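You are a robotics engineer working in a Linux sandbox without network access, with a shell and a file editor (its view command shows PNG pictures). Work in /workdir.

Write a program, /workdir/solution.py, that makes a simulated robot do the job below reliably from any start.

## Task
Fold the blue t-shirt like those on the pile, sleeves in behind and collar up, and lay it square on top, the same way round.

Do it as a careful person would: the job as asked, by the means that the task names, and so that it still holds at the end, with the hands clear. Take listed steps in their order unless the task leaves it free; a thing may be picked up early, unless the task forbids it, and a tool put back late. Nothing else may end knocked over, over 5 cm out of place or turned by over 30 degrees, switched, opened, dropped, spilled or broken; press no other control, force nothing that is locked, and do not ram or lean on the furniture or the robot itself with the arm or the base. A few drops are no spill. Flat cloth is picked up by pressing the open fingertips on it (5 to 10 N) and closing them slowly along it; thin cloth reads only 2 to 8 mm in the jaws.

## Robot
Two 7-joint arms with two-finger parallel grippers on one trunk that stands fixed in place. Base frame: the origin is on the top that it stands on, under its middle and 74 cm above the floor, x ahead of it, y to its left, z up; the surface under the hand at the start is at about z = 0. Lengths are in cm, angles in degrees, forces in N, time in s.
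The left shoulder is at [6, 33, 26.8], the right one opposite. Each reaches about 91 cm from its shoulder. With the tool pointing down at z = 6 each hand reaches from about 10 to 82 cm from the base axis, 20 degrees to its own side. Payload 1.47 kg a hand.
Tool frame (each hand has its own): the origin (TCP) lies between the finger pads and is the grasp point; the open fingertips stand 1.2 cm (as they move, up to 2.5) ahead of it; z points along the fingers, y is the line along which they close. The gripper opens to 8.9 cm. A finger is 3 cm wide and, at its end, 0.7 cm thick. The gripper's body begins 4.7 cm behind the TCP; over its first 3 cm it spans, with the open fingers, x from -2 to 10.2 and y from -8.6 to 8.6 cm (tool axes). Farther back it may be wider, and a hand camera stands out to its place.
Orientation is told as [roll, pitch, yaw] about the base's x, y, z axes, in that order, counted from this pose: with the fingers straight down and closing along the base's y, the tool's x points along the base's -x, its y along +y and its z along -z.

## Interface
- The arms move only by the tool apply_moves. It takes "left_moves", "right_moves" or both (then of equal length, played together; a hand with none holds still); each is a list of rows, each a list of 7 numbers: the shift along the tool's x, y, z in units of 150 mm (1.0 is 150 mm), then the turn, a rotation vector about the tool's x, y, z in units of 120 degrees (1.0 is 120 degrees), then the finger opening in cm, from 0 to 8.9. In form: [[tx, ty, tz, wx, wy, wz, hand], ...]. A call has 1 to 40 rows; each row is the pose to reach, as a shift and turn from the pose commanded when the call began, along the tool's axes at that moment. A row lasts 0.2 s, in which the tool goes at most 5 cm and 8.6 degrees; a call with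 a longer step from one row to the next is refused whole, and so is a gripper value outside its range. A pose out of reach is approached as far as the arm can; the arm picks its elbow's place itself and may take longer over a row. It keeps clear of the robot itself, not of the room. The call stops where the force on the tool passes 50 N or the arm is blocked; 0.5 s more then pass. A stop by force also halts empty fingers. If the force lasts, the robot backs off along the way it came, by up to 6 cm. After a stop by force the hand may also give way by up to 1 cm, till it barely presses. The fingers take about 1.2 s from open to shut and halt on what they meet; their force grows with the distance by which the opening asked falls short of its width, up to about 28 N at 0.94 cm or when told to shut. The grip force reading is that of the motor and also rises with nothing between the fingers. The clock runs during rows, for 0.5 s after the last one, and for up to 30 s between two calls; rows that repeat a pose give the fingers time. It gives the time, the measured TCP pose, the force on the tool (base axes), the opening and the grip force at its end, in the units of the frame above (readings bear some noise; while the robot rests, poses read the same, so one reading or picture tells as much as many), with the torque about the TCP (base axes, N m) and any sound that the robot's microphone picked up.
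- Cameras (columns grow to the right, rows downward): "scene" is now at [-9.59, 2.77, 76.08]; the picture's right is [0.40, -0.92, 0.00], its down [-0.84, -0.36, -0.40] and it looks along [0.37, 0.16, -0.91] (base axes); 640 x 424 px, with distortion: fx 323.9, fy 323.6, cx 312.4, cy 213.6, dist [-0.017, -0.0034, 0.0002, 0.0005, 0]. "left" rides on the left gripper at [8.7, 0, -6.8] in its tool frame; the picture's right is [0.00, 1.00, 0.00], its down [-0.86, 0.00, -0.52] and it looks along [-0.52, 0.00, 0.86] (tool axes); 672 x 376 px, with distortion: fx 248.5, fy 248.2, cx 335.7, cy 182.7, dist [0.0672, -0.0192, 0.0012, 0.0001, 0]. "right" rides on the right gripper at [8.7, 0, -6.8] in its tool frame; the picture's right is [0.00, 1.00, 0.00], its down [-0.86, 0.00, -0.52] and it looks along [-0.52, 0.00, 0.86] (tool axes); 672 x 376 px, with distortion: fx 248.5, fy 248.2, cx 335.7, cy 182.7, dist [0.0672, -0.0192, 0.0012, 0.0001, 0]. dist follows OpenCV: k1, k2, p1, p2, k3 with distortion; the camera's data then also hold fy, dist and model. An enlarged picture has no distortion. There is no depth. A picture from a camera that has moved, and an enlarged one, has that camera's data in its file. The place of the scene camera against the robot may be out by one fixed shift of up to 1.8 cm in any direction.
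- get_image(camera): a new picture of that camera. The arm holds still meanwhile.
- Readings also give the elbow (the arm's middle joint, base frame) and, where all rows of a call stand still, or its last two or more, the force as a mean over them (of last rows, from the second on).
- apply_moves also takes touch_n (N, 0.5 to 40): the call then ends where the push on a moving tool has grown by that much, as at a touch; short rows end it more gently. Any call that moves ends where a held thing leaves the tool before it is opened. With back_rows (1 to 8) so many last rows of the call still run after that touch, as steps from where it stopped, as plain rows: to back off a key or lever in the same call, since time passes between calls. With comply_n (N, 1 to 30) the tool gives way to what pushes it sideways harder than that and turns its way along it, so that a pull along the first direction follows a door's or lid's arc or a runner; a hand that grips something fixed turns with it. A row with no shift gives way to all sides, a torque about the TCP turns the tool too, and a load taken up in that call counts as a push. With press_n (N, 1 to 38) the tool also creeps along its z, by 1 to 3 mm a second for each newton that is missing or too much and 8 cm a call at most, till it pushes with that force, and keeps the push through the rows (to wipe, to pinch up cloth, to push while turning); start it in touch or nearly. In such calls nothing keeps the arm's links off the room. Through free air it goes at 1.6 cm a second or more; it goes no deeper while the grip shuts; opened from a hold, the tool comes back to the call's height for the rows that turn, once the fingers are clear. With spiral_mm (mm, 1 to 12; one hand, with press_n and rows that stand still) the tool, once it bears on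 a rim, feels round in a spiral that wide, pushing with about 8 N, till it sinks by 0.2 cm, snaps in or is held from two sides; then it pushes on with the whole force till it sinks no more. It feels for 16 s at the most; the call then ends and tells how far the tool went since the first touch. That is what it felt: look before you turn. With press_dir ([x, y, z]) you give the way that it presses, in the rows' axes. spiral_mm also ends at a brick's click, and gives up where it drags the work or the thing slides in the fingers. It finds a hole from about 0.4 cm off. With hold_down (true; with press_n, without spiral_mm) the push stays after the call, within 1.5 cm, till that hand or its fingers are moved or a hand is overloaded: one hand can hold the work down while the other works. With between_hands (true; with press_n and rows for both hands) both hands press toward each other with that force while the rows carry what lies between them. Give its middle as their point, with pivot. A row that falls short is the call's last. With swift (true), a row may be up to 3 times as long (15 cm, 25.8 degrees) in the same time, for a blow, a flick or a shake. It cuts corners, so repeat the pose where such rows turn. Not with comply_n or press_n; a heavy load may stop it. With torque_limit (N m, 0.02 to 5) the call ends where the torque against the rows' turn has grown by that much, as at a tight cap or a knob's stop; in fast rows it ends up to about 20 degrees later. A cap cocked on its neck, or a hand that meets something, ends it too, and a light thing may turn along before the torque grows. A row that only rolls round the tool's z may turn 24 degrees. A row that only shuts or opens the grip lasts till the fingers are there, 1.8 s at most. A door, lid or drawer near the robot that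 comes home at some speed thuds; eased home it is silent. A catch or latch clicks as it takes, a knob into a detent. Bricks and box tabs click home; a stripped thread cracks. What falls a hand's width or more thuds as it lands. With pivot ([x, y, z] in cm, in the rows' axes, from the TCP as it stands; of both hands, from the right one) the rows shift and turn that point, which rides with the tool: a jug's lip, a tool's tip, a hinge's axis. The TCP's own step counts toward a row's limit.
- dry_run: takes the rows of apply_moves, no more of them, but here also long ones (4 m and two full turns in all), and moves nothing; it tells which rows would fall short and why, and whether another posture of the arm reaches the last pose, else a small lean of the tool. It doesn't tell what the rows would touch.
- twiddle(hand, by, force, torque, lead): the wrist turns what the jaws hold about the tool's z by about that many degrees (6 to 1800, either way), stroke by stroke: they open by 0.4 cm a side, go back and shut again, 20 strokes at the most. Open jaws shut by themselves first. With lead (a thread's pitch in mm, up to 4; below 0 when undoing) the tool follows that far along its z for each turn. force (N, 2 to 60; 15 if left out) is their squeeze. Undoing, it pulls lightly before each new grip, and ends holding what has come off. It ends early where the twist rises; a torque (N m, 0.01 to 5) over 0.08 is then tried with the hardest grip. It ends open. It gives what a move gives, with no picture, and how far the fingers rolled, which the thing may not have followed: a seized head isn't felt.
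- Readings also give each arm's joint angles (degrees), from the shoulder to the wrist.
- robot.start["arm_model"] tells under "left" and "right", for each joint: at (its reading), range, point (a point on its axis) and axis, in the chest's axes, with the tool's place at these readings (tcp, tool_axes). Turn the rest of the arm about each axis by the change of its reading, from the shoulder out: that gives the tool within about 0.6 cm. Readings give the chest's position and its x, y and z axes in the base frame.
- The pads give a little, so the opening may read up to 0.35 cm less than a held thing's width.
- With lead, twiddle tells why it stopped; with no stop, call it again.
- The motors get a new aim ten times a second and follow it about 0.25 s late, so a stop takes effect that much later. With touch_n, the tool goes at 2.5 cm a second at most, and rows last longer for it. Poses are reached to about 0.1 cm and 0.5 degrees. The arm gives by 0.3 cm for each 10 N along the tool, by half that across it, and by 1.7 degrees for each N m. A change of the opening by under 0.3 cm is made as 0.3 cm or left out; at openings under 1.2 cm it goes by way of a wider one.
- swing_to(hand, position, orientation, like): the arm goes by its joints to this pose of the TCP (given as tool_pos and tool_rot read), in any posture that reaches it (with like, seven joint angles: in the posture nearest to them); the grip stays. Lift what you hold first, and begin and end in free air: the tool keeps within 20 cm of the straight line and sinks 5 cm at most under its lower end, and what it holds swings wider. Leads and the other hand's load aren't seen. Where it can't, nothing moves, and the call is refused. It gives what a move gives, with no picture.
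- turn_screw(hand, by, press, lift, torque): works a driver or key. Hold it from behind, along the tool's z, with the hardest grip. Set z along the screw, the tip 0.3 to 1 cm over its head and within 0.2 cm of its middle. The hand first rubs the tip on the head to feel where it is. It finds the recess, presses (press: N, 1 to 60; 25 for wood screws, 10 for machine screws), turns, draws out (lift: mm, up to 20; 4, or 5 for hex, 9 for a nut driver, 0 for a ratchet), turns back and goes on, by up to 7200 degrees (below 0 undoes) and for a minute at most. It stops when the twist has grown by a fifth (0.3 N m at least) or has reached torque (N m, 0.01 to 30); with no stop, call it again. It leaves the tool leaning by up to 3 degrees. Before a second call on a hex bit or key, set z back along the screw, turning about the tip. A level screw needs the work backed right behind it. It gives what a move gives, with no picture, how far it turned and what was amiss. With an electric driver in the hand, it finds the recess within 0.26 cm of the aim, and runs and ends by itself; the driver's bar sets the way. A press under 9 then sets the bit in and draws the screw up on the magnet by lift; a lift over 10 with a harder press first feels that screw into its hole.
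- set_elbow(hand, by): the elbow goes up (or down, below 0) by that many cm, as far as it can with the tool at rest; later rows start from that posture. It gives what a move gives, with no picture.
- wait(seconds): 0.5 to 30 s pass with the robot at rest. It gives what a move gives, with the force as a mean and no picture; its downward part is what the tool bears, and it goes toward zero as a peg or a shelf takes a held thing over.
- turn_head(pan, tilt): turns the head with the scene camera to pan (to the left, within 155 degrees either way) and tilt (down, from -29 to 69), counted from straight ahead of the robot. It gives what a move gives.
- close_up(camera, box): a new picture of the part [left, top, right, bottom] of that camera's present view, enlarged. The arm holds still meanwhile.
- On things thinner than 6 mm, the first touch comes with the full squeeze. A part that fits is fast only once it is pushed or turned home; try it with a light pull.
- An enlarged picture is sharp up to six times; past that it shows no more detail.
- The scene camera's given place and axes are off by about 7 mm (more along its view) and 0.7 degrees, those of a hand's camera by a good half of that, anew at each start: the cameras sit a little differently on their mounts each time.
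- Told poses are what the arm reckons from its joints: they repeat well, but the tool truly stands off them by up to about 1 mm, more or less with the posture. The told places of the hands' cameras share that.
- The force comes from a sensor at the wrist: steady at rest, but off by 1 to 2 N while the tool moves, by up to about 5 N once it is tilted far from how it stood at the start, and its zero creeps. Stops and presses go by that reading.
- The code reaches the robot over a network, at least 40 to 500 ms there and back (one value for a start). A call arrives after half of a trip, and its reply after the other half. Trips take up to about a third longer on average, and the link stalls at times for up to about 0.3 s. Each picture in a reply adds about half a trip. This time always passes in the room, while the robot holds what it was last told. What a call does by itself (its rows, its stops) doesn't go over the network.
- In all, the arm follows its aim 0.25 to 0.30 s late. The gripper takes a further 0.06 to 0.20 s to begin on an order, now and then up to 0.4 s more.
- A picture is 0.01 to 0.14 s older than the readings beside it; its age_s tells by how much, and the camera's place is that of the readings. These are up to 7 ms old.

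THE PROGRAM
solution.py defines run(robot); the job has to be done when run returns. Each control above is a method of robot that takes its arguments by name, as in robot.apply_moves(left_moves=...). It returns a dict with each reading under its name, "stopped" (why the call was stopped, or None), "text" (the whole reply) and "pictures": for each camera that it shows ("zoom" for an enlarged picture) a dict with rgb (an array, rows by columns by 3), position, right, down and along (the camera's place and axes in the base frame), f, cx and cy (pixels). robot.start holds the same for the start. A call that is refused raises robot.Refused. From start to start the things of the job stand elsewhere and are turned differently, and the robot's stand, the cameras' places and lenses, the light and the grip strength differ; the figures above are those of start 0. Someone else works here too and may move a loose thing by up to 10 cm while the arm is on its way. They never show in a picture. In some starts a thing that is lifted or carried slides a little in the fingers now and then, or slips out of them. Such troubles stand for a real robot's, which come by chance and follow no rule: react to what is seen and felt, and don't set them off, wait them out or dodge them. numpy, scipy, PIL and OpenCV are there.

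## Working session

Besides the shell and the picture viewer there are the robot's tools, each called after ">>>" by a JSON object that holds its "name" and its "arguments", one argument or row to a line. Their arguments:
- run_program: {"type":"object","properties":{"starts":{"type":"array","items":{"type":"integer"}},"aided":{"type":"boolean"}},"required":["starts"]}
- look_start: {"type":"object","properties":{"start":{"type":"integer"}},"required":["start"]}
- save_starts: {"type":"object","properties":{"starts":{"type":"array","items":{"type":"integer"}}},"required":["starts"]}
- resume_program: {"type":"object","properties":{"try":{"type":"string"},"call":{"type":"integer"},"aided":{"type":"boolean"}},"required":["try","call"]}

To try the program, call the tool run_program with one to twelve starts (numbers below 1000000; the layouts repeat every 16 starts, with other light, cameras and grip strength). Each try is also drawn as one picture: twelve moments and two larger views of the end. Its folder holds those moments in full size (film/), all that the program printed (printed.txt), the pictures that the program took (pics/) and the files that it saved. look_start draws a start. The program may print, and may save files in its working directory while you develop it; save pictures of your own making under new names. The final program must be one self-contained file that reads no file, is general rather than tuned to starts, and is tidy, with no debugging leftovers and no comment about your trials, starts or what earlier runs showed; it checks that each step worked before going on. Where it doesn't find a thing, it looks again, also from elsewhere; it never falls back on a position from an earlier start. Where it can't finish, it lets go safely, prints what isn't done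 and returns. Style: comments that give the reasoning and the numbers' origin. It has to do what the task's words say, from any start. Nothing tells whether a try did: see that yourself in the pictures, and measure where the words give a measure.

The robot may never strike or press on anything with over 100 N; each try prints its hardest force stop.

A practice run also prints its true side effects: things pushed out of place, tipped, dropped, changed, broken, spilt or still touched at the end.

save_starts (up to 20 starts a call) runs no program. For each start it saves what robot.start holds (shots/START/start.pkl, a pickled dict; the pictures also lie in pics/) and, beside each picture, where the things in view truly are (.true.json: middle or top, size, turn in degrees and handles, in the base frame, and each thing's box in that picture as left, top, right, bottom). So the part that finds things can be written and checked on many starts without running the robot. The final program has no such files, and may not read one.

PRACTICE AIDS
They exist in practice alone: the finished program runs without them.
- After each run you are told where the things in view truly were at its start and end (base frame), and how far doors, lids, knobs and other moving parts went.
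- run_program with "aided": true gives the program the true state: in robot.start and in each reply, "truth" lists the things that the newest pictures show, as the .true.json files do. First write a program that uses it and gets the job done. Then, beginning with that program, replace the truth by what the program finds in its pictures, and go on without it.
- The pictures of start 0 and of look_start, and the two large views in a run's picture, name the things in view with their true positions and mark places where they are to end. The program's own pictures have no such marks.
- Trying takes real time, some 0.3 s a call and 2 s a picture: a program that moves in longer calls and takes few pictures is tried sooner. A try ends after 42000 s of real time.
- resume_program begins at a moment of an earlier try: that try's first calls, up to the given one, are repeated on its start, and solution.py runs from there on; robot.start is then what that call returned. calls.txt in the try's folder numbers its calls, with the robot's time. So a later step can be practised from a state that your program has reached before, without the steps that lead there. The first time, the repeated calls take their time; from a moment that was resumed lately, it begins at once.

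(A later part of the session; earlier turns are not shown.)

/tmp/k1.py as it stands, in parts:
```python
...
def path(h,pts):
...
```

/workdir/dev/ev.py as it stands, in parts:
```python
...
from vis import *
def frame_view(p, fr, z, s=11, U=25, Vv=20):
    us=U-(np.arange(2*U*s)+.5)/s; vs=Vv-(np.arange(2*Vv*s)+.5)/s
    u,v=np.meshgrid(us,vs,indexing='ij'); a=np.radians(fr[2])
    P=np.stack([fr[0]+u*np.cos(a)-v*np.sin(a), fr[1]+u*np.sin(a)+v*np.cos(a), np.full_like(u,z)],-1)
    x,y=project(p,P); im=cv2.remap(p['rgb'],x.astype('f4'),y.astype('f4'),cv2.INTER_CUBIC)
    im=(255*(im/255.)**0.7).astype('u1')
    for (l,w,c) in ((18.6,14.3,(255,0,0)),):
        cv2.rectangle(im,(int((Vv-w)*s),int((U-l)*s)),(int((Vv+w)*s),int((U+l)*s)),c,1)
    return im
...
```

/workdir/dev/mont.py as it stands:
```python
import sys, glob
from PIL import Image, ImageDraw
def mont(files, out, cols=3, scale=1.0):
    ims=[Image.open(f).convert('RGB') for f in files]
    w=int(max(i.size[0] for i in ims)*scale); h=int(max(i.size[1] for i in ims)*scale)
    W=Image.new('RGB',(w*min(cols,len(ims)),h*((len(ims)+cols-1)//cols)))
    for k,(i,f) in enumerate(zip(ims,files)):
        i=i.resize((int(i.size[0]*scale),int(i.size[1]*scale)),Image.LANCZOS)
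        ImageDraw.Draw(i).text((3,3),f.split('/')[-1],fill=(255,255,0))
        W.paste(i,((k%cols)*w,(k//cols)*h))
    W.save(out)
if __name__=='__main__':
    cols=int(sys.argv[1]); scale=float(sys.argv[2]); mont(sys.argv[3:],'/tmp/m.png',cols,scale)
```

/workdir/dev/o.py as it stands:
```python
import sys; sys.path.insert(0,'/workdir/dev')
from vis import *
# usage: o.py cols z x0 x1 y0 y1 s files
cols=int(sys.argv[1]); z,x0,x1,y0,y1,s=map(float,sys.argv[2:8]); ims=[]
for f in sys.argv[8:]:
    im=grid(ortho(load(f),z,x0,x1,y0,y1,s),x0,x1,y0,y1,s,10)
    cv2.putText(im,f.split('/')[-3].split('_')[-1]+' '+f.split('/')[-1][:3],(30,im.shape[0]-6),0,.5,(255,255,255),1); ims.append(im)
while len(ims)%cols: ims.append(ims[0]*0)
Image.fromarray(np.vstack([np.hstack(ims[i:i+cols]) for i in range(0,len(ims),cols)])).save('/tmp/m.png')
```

```bash
cd /workdir && rm -f /tmp/m.png; python3 dev/o.py 4 0.4 12 62 -42 24 6 $(for s in 16 17 18 19 20 21 22 24 25 27 29 30; do ls runs/020_start$s/pics/*_scene.png | sed -n 3p; done)
```

```text
(no output)
```

View /tmp/m.png

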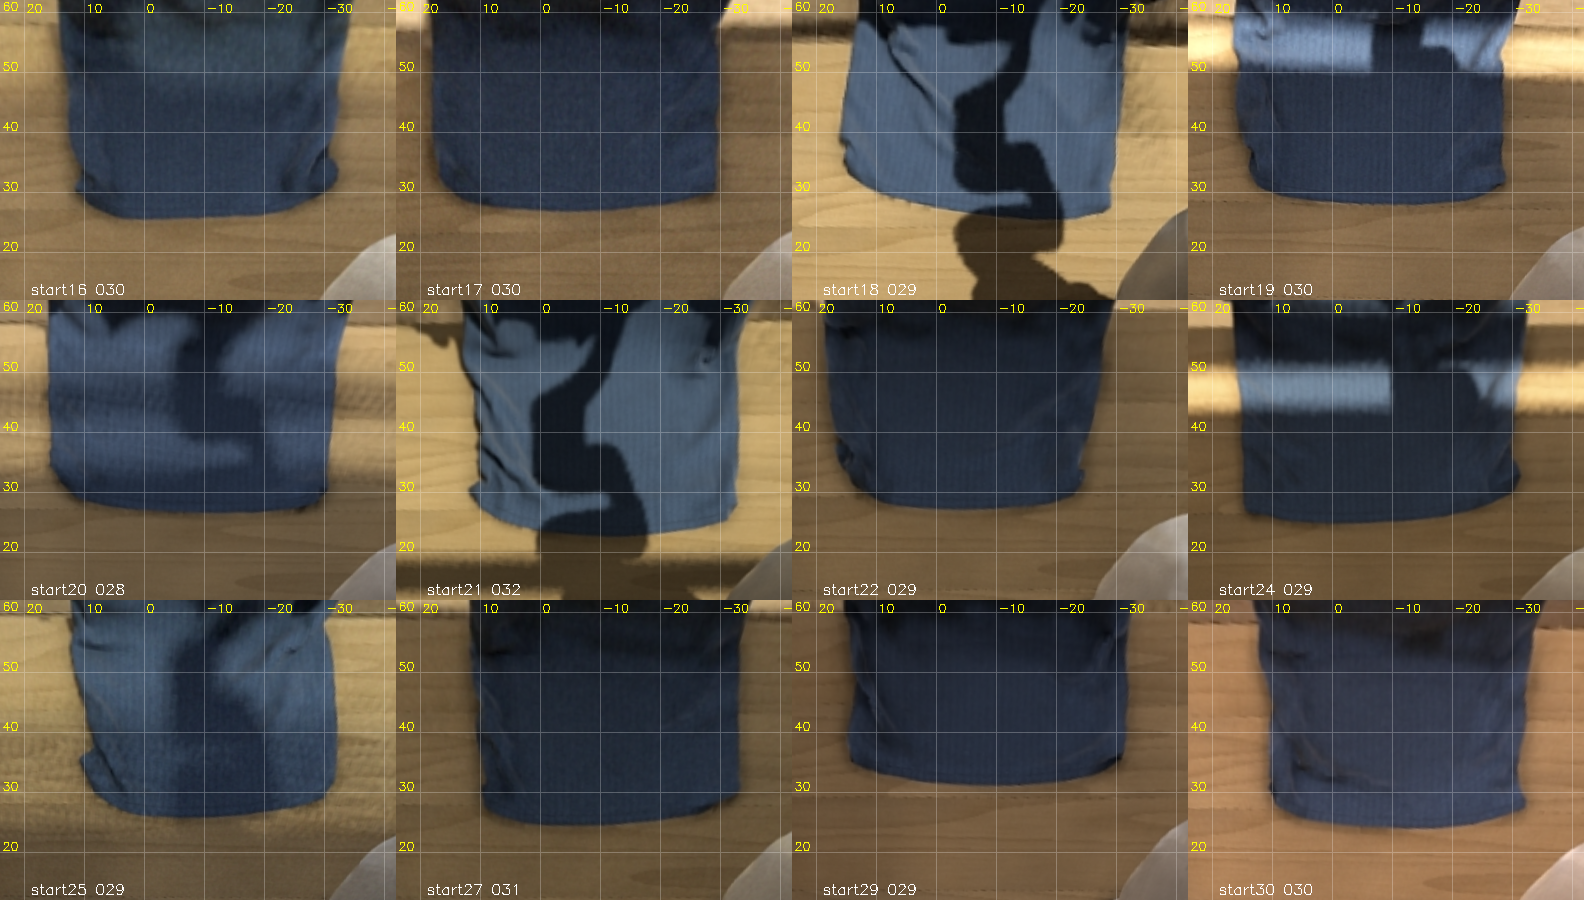

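```bash
cd /workdir && rm -f /tmp/m.png; sed -i 's/def frame_view(p, fr, z, s=11/def frame_view(p, fr, z, s=9/' dev/ev.py; python3 dev/ev.py 020 placed 16 17 18 19 20 21 22 24 25 27 29 30
```

```text
(no output)
```

View /tmp/m.png

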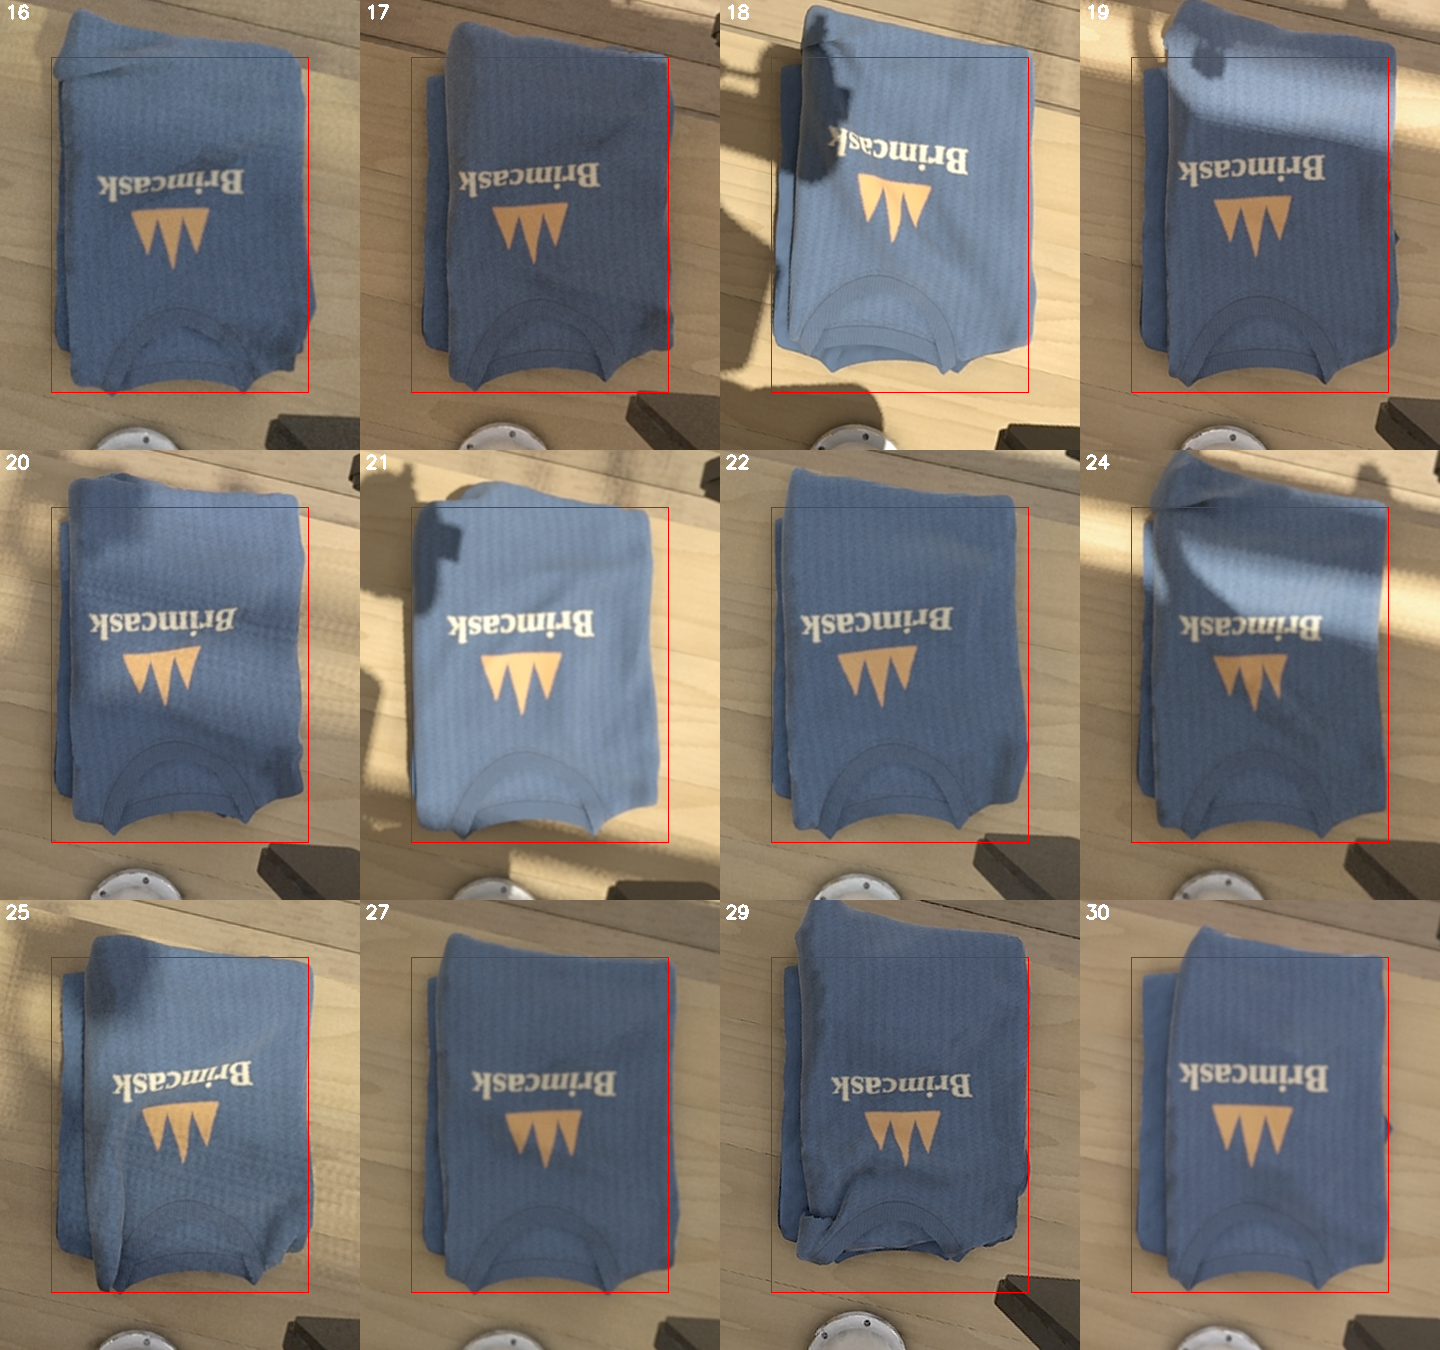

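```bash
cd /workdir
for d in 017_start0 017_start8 020_start21 020_start18 020_start30; do grep -E "^(pinch|far|laid)" runs/$d/log.txt | tail -3 | cut -c1-42 | tr '\n' ' '; echo; done; rm -f /tmp/m.png; python3 - <<'E'
import glob,sys; sys.path.insert(0,'/workdir/dev')
from vis import load
from mont import mont
fs=[]
for s in (21,18,30):
    R=sorted(glob.glob(f'runs/020_start{s}/pics/*_right.png')); L=sorted(glob.glob(f'runs/020_start{s}/pics/*_left.png'))
    far=R[-2]; n=int(far.split('/')[-1][:3])
    fs+=[far,[l for l in L if int(l.split('/')[-1][:3])==n+1][0],R[-1]]
mont(fs,'/tmp/m.png',3,0.85)
E
```

```text
pinch t=119/1154 [47, -25, 3] F[-1.5, 0.3, far t=125/1297 [53, 46, 32] F[-0.7, 0.0, - laid t=129/1410 [48, 21, 7] F[0.3, 0.1, 1. 
pinch t=109/1146 [49, -25, 3] F[-0.3, 0.4, far t=115/1315 [45, 54, 31] F[-0.4, -0.4,  laid t=118/1407 [57, 31, 8] F[-0.6, 1.1, 0 
pinch t=109/1272 [51, -25, 3] F[-0.3, -0.6 far t=116/1473 [49, 56, 34] F[-0.1, -0.2,  laid t=119/1587 [56, 27, 8] F[0.4, 0.9, 0. 
pinch t=127/1303 [51, -25, 3] F[-1.2, -0.5 far t=133/1537 [50, 55, 36] F[-0.4, -0.1,  laid t=137/1693 [57, 26, 8] F[0.0, 0.2, 0. 
pinch t=109/1168 [52, -24, 3] F[-1.1, 1.2, far t=116/1367 [50, 55, 32] F[-0.4, -0.3,  laid t=119/1492 [57, 26, 8] F[-2.1, 0.6, 0 Traceback (most recent call last):
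  File "<stdin>", line 8, in <module>
IndexError: list index out of range
```

View /tmp/m.png

```text
The path /tmp/m.png does not exist. Please provide a valid path.
```

```bash
cd /workdir && cat dev/mk.sh && wc -l dev/*.py
```

```text
cd /workdir; cat dev/core.py dev/see.py dev/steps.py dev/devtools.py dev/$1.py > solution.py
  132 dev/core.py
   33 dev/devtools.py
   15 dev/e1.py
   15 dev/e2.py
   42 dev/e3.py
   21 dev/e4.py
   30 dev/e5.py
   25 dev/ev.py
   86 dev/kin.py
  102 dev/lib0.py
   13 dev/mont.py
    9 dev/o.py
  119 dev/see.py
  208 dev/steps.py
  220 dev/steps_old15.py
  182 dev/steps_old17.py
   16 dev/sum.py
   29 dev/vis.py
   12 dev/x1.py
   18 dev/x2.py
   84 dev/x3.py
   33 dev/x4.py
   24 dev/x5.py
   48 dev/x6.py
   46 dev/x7.py
   22 dev/x8.py
   51 dev/x9.py
 1635 total
```

```bash
cd /workdir && cat dev/core.py dev/see.py
```

```text
import cv2
import numpy as np
from scipy import ndimage, optimize
from scipy.spatial.transform import Rotation

HANDS = ('left', 'right')
SIDE = {'left': 1.0, 'right': -1.0}
SHOULDER = {'left': np.array([6.0, 33.0]), 'right': np.array([6.0, -33.0])}
TIP = 2.4
DOWN = np.diag([-1.0, 1.0, -1.0])      # tool axes at orientation [0, 0, 0]


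class Trouble(Exception):
    """A step did not work out."""


def unit(degrees):
    return np.array([np.cos(np.radians(degrees)), np.sin(np.radians(degrees))])


def bearing(v):
    return float(np.degrees(np.arctan2(v[1], v[0])))


def wrap(degrees, period=360.0):
    return (degrees + period / 2) % period - period / 2


def attitude(yaw, lean=(0.0, 0.0)):
    """Tool axes: fingers down, turned by yaw, then their tips swung toward the
    level vector `lean` by its length in degrees."""
    swing = Rotation.from_rotvec(np.radians([lean[1], -lean[0], 0.0]))
    return (swing * Rotation.from_euler('z', yaw, degrees=True)).as_matrix() @ DOWN


def easy_lean(hand, p):
    """The lean that keeps the wrist where the arm is at ease."""
    out = np.asarray(p[:2], float) - SHOULDER[hand]
    r = np.linalg.norm(out)
    a = np.radians(np.arange(66))
    stretch = np.hypot(r - 25 * np.sin(a) - 7.6 * np.cos(a), p[2] + 25 * np.cos(a) - 7.6 * np.sin(a) - 26.8)
    outward = np.argmin(np.maximum(stretch, np.interp(p[2], [3, 60], [59, 62.5])))
    inward = min(32.0, 2.2 * max(0.0, np.interp(p[2], [3, 15, 40, 55], [29, 34, 34, 26]) - r)) * (p[2] < 56)
    return out / r * (outward - inward)


def pose(hand, p, yaw, lean=None):
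    p = np.asarray(p, float)
    return p, attitude(yaw, easy_lean(hand, p) if lean is None else lean)


def held(hand, tip, yaw, lean=None):
    """The pose that puts the shut fingertips, and so the cloth they hold, at tip."""
    p, R = pose(hand, np.add(tip, (0, 0, TIP)), yaw, lean)
    return tip - TIP * R[:, 2], R


class Arms:
    """Moves in base-frame poses on top of the robot's relative rows."""

    def __init__(self, robot):
        self.robot = robot
        self.state = robot.start
        self.jaw = {h: robot.start[h + '_width'] if robot.start[h + '_width'] > 2 else 0.0 for h in HANDS}

    def note(self, reply):
        if 'left_tool_pos' in reply:
            self.state = reply
        return reply

    def at(self, hand):
        return np.array(self.state[hand + '_tool_pos'], float)

    def axes(self, hand):
        return Rotation.from_euler('xyz', self.state[hand + '_tool_rot'], degrees=True).as_matrix() @ DOWN

    def yaw(self, hand):
        R = self.axes(hand) @ DOWN.T
        middle = 195 - 35 * SIDE[hand]
        return middle + wrap(np.degrees(np.arctan2(R[1, 0] - R[0, 1], R[0, 0] + R[1, 1])) - middle)

    def width(self, hand):
        return self.state[hand + '_width']

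    def force(self, hand):
        return np.array(self.state[hand + '_wrist_force'], float)

    def picture(self, camera):
        return self.note(self.robot.get_image(camera=camera))['pictures'][camera]

    def play(self, tracks, **options):
        count = len(next(iter(tracks.values())))
        for first in range(0, count, 40):
            moves = {}
            for hand, track in tracks.items():
                p0, R0 = self.at(hand), self.axes(hand)
                moves[hand + '_moves'] = [
                    [*(R0.T @ (p - p0) / 15).tolist(),
                     *(Rotation.from_matrix(R0.T @ R).as_rotvec(degrees=True) / 120).tolist(),
                     float(np.clip(jaw, 0, 8.9))] for p, R, jaw in track[first:first + 40]]
                self.jaw[hand] = moves[hand + '_moves'][-1][6]
            reply = self.note(self.robot.apply_moves(**moves, **options))
            if reply['stopped'] or 'out of reach' in reply['text']:
                return reply['stopped'] or 'out of reach'
        return None

    def move(self, *legs, step=4.6, smooth=1, **options):
        """legs: dicts hand -> (place, axes[, jaw]); None keeps a value."""
        hands = [h for h in HANDS if any(h in leg for leg in legs)]
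        now = {h: (self.at(h), self.axes(h), self.jaw[h]) for h in hands}
        tracks = {h: [now[h]] * (smooth - 1) for h in hands}
        for leg in legs:
            goal = {h: tuple(a if b is None else b for a, b in zip(now[h], (*leg.get(h, ()), None, None, None)))
                    for h in hands}
            goal = {h: (np.asarray(p, float), R, jaw) for h, (p, R, jaw) in goal.items()}
            spin = {h: Rotation.from_matrix(goal[h][1] @ now[h][1].T).as_rotvec() for h in hands}
            rows = int(np.ceil(max([leg.get('rows', 1)] +
                                   [np.linalg.norm(goal[h][0] - now[h][0]) / leg.get('step', step) for h in hands] +
                                   [np.degrees(np.linalg.norm(spin[h])) / 8.0 for h in hands])))
            for h in hands:
                for f in np.arange(1, rows + 1) / rows:
                    tracks[h].append((now[h][0] + f * (goal[h][0] - now[h][0]),
                                      Rotation.from_rotvec(f * spin[h]).as_matrix() @ now[h][1],
                                      now[h][2] + f * (goal[h][2] - now[h][2])))
            now = goal
        if smooth > 1:
            for h in hands:
                t = tracks[h] + [now[h]] * (smooth - 1)
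                tracks[h] = [(np.mean([r[0] for r in w], axis=0),
                              Rotation.from_matrix([r[1] for r in w]).mean().as_matrix(), w[smooth // 2][2])
                             for w in (t[i:i + smooth] for i in range(len(t) - smooth + 1))]
        return self.play(tracks, **options)


# ---------------------------------------------------------------- seeing

PX = 4.0                                # map pixels per cm
MAP_X, MAP_Y = (-12.0, 72.0), (-62.0, 110.0)
GRID = np.stack(np.meshgrid(np.arange(*MAP_X, 1 / PX), np.arange(*MAP_Y, 1 / PX), indexing='ij'), -1)


def project(pic, points):
    d = points - np.asarray(pic['position'])
    depth = d @ np.asarray(pic['along'])
    x, y = (d @ np.asarray(pic[k]) / np.maximum(depth, 1e-3) for k in ('right', 'down'))
    r2 = x * x + y * y
    k1, k2, p1, p2, k3 = pic.get('dist', np.zeros(5))
    gain = 1 + r2 * (k1 + r2 * (k2 + r2 * k3))
    u = pic['f'] * (x * gain + 2 * p1 * x * y + p2 * (r2 + 2 * x * x)) + pic['cx']
    v = pic.get('fy', pic['f']) * (y * gain + p1 * (r2 + 2 * y * y) + 2 * p2 * x * y) + pic['cy']
    ahead = (depth > 1) & (r2 < 2.8)
    return np.where(ahead, u, -9).astype('f4'), np.where(ahead, v, -9).astype('f4')


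def top_view(pic, z):
    """The picture redrawn on the map, as if everything in it lay at height z."""
    u, v = project(pic, np.dstack([GRID, np.full(GRID.shape[:2], z)]))
    return cv2.remap(pic['rgb'], u, v, cv2.INTER_LINEAR)


def blueness(rgb):
    c = cv2.GaussianBlur(rgb.astype('f4'), (0, 0), 0.8)
    return (c[..., 2] - c[..., 0]) / (c[..., 2] + c[..., 0] + 20)


def disc(cm):
    n = 2 * int(round(cm * PX)) + 1
    return cv2.getStructuringElement(cv2.MORPH_ELLIPSE, (n, n))


def blobs(mask, least=150):
    """Filled patches of at least so many cm2, the largest first."""
    mask = cv2.morphologyEx(mask.astype('u1'), cv2.MORPH_OPEN, disc(0.25))
    labels, count = ndimage.label(mask)
    sizes = np.bincount(labels.ravel())
    return [ndimage.binary_fill_holes(labels == i) for i in np.argsort(-sizes) if i and sizes[i] > least * PX ** 2]


def inside_by(mask):
    """Function: how far points lie inside the mask's rim (cm; below 0 outside)."""
    field = (ndimage.distance_transform_edt(mask) - ndimage.distance_transform_edt(~mask))
    field = (field - 0.5 * np.sign(field)) / PX

    def sample(points):
        cells = (np.moveaxis(np.asarray(points, float), -1, 0).T - [MAP_X[0], MAP_Y[0]]).T * PX
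        return ndimage.map_coordinates(field, cells.reshape(2, -1), order=1, mode='nearest').reshape(cells.shape[1:])
    return sample


def place(points, frame):
    """Points (u, v) of a frame (x, y, direction of u) in the base frame."""
    points = np.asarray(points, float)
    return np.asarray(frame[:2]) + points[..., :1] * unit(frame[2]) + points[..., 1:] * unit(frame[2] + 90)


def polyline(corners, spacing=1.0):
    corners = np.asarray(corners, float)
    run = np.r_[0, np.cumsum(np.linalg.norm(np.diff(corners, axis=0), axis=1))]
    s = np.linspace(0, run[-1], int(run[-1] / spacing) + 1)
    return np.stack([np.interp(s, run, corners[:, i]) for i in (0, 1)], -1)


def rim_of(mask):
    return GRID[mask & ~ndimage.binary_erosion(mask)]


def best_frame(miss, frames):
    """Refines the best of some frames: (frame, its miss)."""
    start = min(frames, key=miss)
    best = optimize.minimize(miss, start, method='Nelder-Mead', options={
        'initial_simplex': start + np.vstack([np.zeros(3), np.diag([0.7, 0.7, 2.0])]), 'xatol': 0.03, 'fatol': 0.002})
    return best.x, float(best.fun)


def fit_outline(mask, outline, within, headings, origins=None):
    """Lays a known stretch of outline on the mask's rim: (frame, mean miss in cm).
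    `within` is a point that has to lie on the cloth."""
    depth = inside_by(mask)
    rim = rim_of(mask)[::3]

    def miss(frame, at=np.zeros((1, 2))):
        return (np.minimum(np.abs(depth(at[:, None] + place(outline, frame))), 2.5).mean(-1)
                + 2.0 * (depth(at + place(within, frame)) < 1))

    frames = []
    for heading in headings:
        at = rim - place(outline[len(outline) // 2], (0, 0, heading)) if origins is None else origins
        frames.append(np.r_[at[miss((0, 0, heading), at).argmin()], heading])
    return best_frame(lambda f: miss(f)[0], frames)


def box_around(mask, heading):
    """Smallest rectangle round a patch: (x, y, direction nearest to heading), length, width."""
    points = rim_of(mask)
    angle = cv2.minAreaRect(points.astype('f4'))[2]
    heading += wrap(angle - heading, 90)
    u, v = points @ unit(heading), points @ unit(heading + 90)
    middle = (u.max() + u.min()) / 2 * unit(heading) + (v.max() + v.min()) / 2 * unit(heading + 90)
    return np.r_[middle, heading], np.ptp(u) + 1 / PX, np.ptp(v) + 1 / PX


def local(points, frame):
    d = np.asarray(points, float) - np.asarray(frame[:2])
    return np.stack([d @ unit(frame[2]), d @ unit(frame[2] + 90)], -1)


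def edges_at(mask, frame, u):
    """Where the patch ends to the right and left (v) on the cross line at u."""
    p = local(GRID[mask], frame)
    v = p[np.abs(p[:, 0] - u) < 1.0, 1]
    return v.min(), v.max()
```

```bash
cd /workdir && cat dev/steps.py
```

```text
TOP_EDGE = [(5.0, -19), (1.7, -9.2), (0, -7.3), (1.5, -5), (2.2, 0), (1.5, 5), (0, 7.3), (1.7, 9.2), (5.0, 19)]
OUTWARD = {'left': 270.0, 'right': 90.0}
SWING = 6
FOLD = 14.3
PILE_TOP = 3.9
WORK = np.array([37.5, 35.5, 10.0])


class Job:
    def __init__(self, robot):
        self.robot = robot
        self.arms = Arms(robot)

    def go(self, *legs, **options):
        why = self.arms.move(*legs, **options)
        if why:
            raise Trouble('a move ended early: ' + why + ' '.join(l for l in self.arms.state['text'].split('\n') if 'out of reach' in l))

    def travel(self, goals, jaw=None):
        """goals: hand -> (place, yaw[, lean]). The yaw goes the way round that the wrist allows."""
        arms = self.arms
        self.go({h: (*pose(h, (arms.at(h) + g[0]) / 2, (arms.yaw(h) + g[1]) / 2), jaw) for h, g in goals.items()},
                {h: pose(h, *g) for h, g in goals.items()})

    def swing(self, hand, p, yaw, lean=None):
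        """Goes by the joints, into the posture with the elbow straight above the arm's line."""
        p, R = pose(hand, p, yaw, lean)
        out = bearing(p[:2] - SHOULDER[hand])
        self.arms.note(self.robot.swing_to(
            hand=hand, position=p.tolist(), like=[-SIDE[hand] * out, -15, 0, 120, 0, 70, float(np.clip(SIDE[hand] * (yaw - 180 - out), -170, 170))],
            orientation=Rotation.from_matrix(R @ DOWN.T).as_euler('xyz', degrees=True).tolist()))

    def square_up(self, hand):
        self.swing(hand, (42, 27 * SIDE[hand], 36), OUTWARD[hand])

    def unfold_arms(self):
        for hand in HANDS[::-1]:
            self.square_up(hand)

    def park(self, hands=HANDS):
        self.travel({h: ((42, 27 * SIDE[h], 36), OUTWARD[h]) for h in hands}, 8.9)
        for h in hands:
            if abs(self.arms.state[h + '_joint angles'][2]) > 12:
                self.square_up(h)

    def survey(self, z=0.4, pile=None):
        self.park()
        self.pics = [self.arms.picture(h) for h in HANDS]
        blue = np.where(GRID[..., 1] > 0, *[blueness(top_view(p, z)) for p in self.pics]) > 0.08
        found = blobs(blue & (GRID[..., 1] < 43) & (True if pile is None else local(GRID, pile)[..., 1] < -16.5))
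        return found[0]

    def pile_mask(self, near, z):
        self.swing('left', (max(36, near[0] + 4), near[1] - 1, 44), 270, (0, 19))
        self.pile_pic = self.arms.picture('left')
        if MOCK: return rect_mask(V['mockpile'], 35, 28)
        blue = blueness(top_view(self.pile_pic, z)) > 0.08
        masks = blobs(cv2.morphologyEx(blue.astype('u1'), cv2.MORPH_OPEN, disc(1.0)) & (GRID[..., 1] > min(24, near[1] - 22)))
        mask = min(masks, key=lambda m: np.linalg.norm(GRID[m].mean(0) - near[:2]))
        return cv2.dilate(mask.astype('u1'), disc(1.5)).astype(bool) & blue

    def find_pile(self, near=(30, 60)):
        for _ in range(2):
            mask = self.pile_mask(near, 3.5)
            frame, length, width = box_around(mask, 0)
            if abs(frame[1] - near[1]) < 7:
                break
            near = frame[:2]
        self.pile_outline = local(rim_of(ndimage.binary_fill_holes(mask))[::4], frame)
        return frame, length, width

    def track_pile(self, expected, z=3.5):
        mask = ndimage.binary_fill_holes(self.pile_mask(expected, z))
        shifts = np.stack(np.meshgrid(*[np.arange(-12, 12.1, 1.5)] * 2), -1).reshape(-1, 2)
        return fit_outline(mask, self.pile_outline, (0, 0), expected[2] + np.arange(-20, 21, 5), expected[:2] + shifts)

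    def shove(self, pile, goal, half=(18.6, 14.3)):
        """Slides the pile to the frame goal with the open left fingers against one side."""
        arms = self.arms
        way = local(goal[:2], (*pile[:2], (pile[2] + goal[2]) / 2))
        axis = int(abs(way[1]) > abs(way[0]))
        normal = np.eye(2)[axis] * np.sign(way[axis])
        lever = np.clip(160 * np.radians(goal[2] - pile[2]) / way[axis], -3, 3)
        spot = (-0.6, 0) - way / abs(way[axis]) * half[axis] + lever * np.array([1, -1])
        spot[axis] = -normal[axis] * (half[axis] + 1.5)

        def at(frame, gap, z):
            return (*place(spot - normal * gap, frame), z), frame[2] + (180, 90)[axis], place(normal * 2.0, (0, 0, frame[2]))
        path = [pile + f * (goal - pile) for f in np.linspace(0, 1, 5)]
        while axis == 0 and spot[1] < 9 and min(np.linalg.norm(at(f, 1, 0)[0][:2] - SHOULDER['left']) for f in path) < 26.7:
            spot[1] += 0.5
        self.swing('left', *at(pile, 3.5, 17))
        self.go({'left': (*pose('left', *at(pile, 3.5, 10)), 8.9)})
        self.go({'left': pose('left', *at(pile, 3.5, 1.9))}, touch_n=8.0)
        self.go(*[{'left': pose('left', *at(f, 0, 1.9))} for f in path], step=2.0)
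        arms.move({'left': pose('left', *at(goal, 2.5, 1.9))})
        self.go({'left': pose('left', *at(goal, 3.5, 17)[:2])})
        V['mockpile'] = goal

    @staticmethod
    def detour(home, work):
        """Where to push the pile first, along its length, so that it then goes sideways past the left arm's foot."""
        corner = polyline([(-20, 7), (-20, -8), (-17.5, -14.5), (0, -14.5)])
        for ahead in np.arange(0.0, 26):
            via = home + np.r_[ahead * unit(home[2]), 0]
            slant = bearing(work[:2] - via[:2]) + 90
            room = min(np.linalg.norm(place(corner, via + f * (work - via)) - SHOULDER['left'], axis=1).min()
                       for f in np.linspace(0, 1, 20))
            if (not ahead or ahead > 3 and via[0] > work[0] - 2.5) and slant - min(home[2], work[2]) < 18 and room > 8.5:
                break
        return via if ahead else None

    def pinch(self, spots, opening=5.0, force=7.0):
        """spots: hand -> (xy, yaw)"""
        arms = self.arms
        poses = {}
        for h, (xy, yaw) in spots.items():
            across = unit(yaw)
            lean = easy_lean(h, (*xy, 3.0))
            poses[h] = pose(h, (*xy, 4.4), yaw, across * np.clip(lean @ across * (1.2 if lean @ (xy - SHOULDER[h]) > 0 else 0.7), -32, 32))
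        self.go({h: (p + [0, 0, 6], R, opening) for h, (p, R) in poses.items()}, poses)
        arms.move({**{h: () for h in spots}, 'rows': 6}, press_n=force)
        arms.move({h: (None, None, 0.0) for h in spots}, press_n=force)
        log('pinch')

    def let_go(self, hands=HANDS, opening=4.0):
        arms = self.arms
        self.go({h: (None, None, opening) for h in hands},
                {h: (arms.at(h) + [0, 0, 9],) for h in hands})

    def back_off(self, hands=HANDS, opening=3.0):
        arms = self.arms
        self.go({h: (None, None, opening) for h in hands}, {h: (arms.at(h) - 8 * arms.axes(h)[:, 2],) for h in hands})

    @staticmethod
    def pair(x, half, z, y=0.0, yaws=OUTWARD, lean=None, **extra):
        return {**{h: pose(h, (x, y + half * SIDE[h], z), yaws[h], lean) for h in HANDS}, **extra}

    def shake_out(self, mask):
        points = GRID[cv2.erode(mask.astype('u1'), disc(2.6)) > 0]
        spots = {h: points[np.argmax(points @ unit(42 * SIDE[h]))] for h in HANDS}
        half = np.linalg.norm(spots['left'] - spots['right']) / 2
        self.pinch({h: (spots[h], OUTWARD[h]) for h in HANDS})
        self.go(self.pair(46, half, 25), self.pair(41, half, 52), self.pair(29, half, 54, rows=4), self.pair(29, half, 54, rows=3),
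                self.pair(54, half, 27), self.pair(51, half, 5), smooth=SWING)
        log('laid')
        self.let_go()

    def fold_half(self, collar):
        half = V.get('half2', 20.0)
        u = V.get('u2', 7.5)
        spots = {h: place((u, half * SIDE[h]), collar) for h in HANDS}
        self.pinch({h: (spots[h], 180 + collar[2]) for h in HANDS}, V.get('open2', 4.5))
        half -= V.get('less2', 0.9)
        y0 = V.get('y0', -9.0)

        def H(x, z, y=y0, lean=None, **extra):
            return {**{h: held(h, np.array([x, y + half * SIDE[h], z]), 180, lean) for h in HANDS}, **extra}
        top, hem, rev, lead = V.get('top2', 21.5), V.get('hem2', 23.5), V.get('rev2', 30.0), V.get('lead2', 3.0)
        self.go(H(38, 18, -2), H(43, 46, -6), H(42, 63), H(top, 64.5, step=3.0), smooth=SWING)
        log('hung')
        for _ in range(V.get('waits', 1)):
            self.arms.note(self.robot.wait(seconds=0.6)); log('hung')
        self.arms.picture('scene')
        far = hem + 60 - rev + lead
        self.go(H(hem + lead, 60, step=2.5), H(far, rev, step=4.0), smooth=3)
        log('out'); self.arms.picture('scene')
        end = V.get('end2', 24.0)
        tip = (-25, 0)
        self.go(H(far - 15, rev - 13), H(end - V.get('back2', 0.5), 3.3, lean=tip), H(end, 1.3, lean=tip, rows=3), smooth=3)
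        log('laid')
        self.back_off(opening=4.0)
        return np.array([end - u + 0.5, y0, 0])

    def fold_sides(self, collar, mask, pile):
        arms = self.arms
        line = np.stack([np.arange(10, 55, 0.25), np.full(180, -FOLD)], -1)
        length = line[inside_by(mask)(place(line, collar)) > 0][-1, 0]
        ends = {'right': V.get('u3', 7.5), 'left': length - V.get('in3', 3.0)}
        log('grips %s L=%.1f' % (collar.round(1), length))
        spots = {h: place((ends[h], -FOLD), collar) for h in HANDS}
        self.travel({'right': ((spots['right'][0] + 2, spots['right'][1] - 8, 16), 180), 'left': ((spots['left'][0], spots['left'][1] + 8, 18), 180)})
        self.pinch({h: (spots[h], 180 + collar[2]) for h in HANDS}, V.get('open3', 5.0), V.get('force3', 8.0))
        ends['left'] += V.get('taut3', 0.3)

        def S(frame, v, z, right, left=None, skew=0.0, tilt=0.0, **extra):
            side = unit(frame[2] + 90)
            leg = {}
            for h, lean in (('right', right), ('left', left)):
                p = np.r_[place((ends[h] - length / 2, v + skew * SIDE[h] / 2), frame), z + tilt * SIDE[h] / 2]
                leg[h] = held(h, p, 180 + frame[2], None if lean is None else side * lean)
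            return {**leg, **extra}
        start = np.r_[place((length / 2, -FOLD), collar), collar[2]]
        between = lambda f, y: np.array([start[0] + f * (pile[0] - start[0]), y, start[2] + f * (pile[2] - start[2])])
        top = V.get('top3', 39) + PILE_TOP
        skew, tilt = V.get('skew3', 1.2), V.get('tilt3', 0.0)
        turn, z = V.get('turn3', 15.3), V.get('rev3', 28.0) + PILE_TOP
        self.go(S(between(0.1, start[1] + 11), 0, 14, None), S(between(0.4, start[1] + 23), 0, 30, 25), S(between(0.8, 10), 0, top, 55),
                S(pile, -9, top + 1, 70), S(pile, turn - (top - z), top, 70, -10, skew, tilt),
                S(pile, turn, z, 62, -10, skew, tilt), S(pile, turn, z - 0.5, 62, -10, skew, tilt), smooth=V.get('smooth3', 5))
        log('far'); arms.picture('right'); arms.picture('left')
        lean = V.get('lean3', 35)
        end = V.get('end3', 12.6)
        self.go(S(pile, turn - V.get('mid3', 15.5), z - 14.5, 48, 12, skew / 2, tilt / 2), S(pile, -end, PILE_TOP + 1.7, lean, lean), smooth=3)
        log('laid')
        self.back_off(opening=V.get('release3', 3.0))
```

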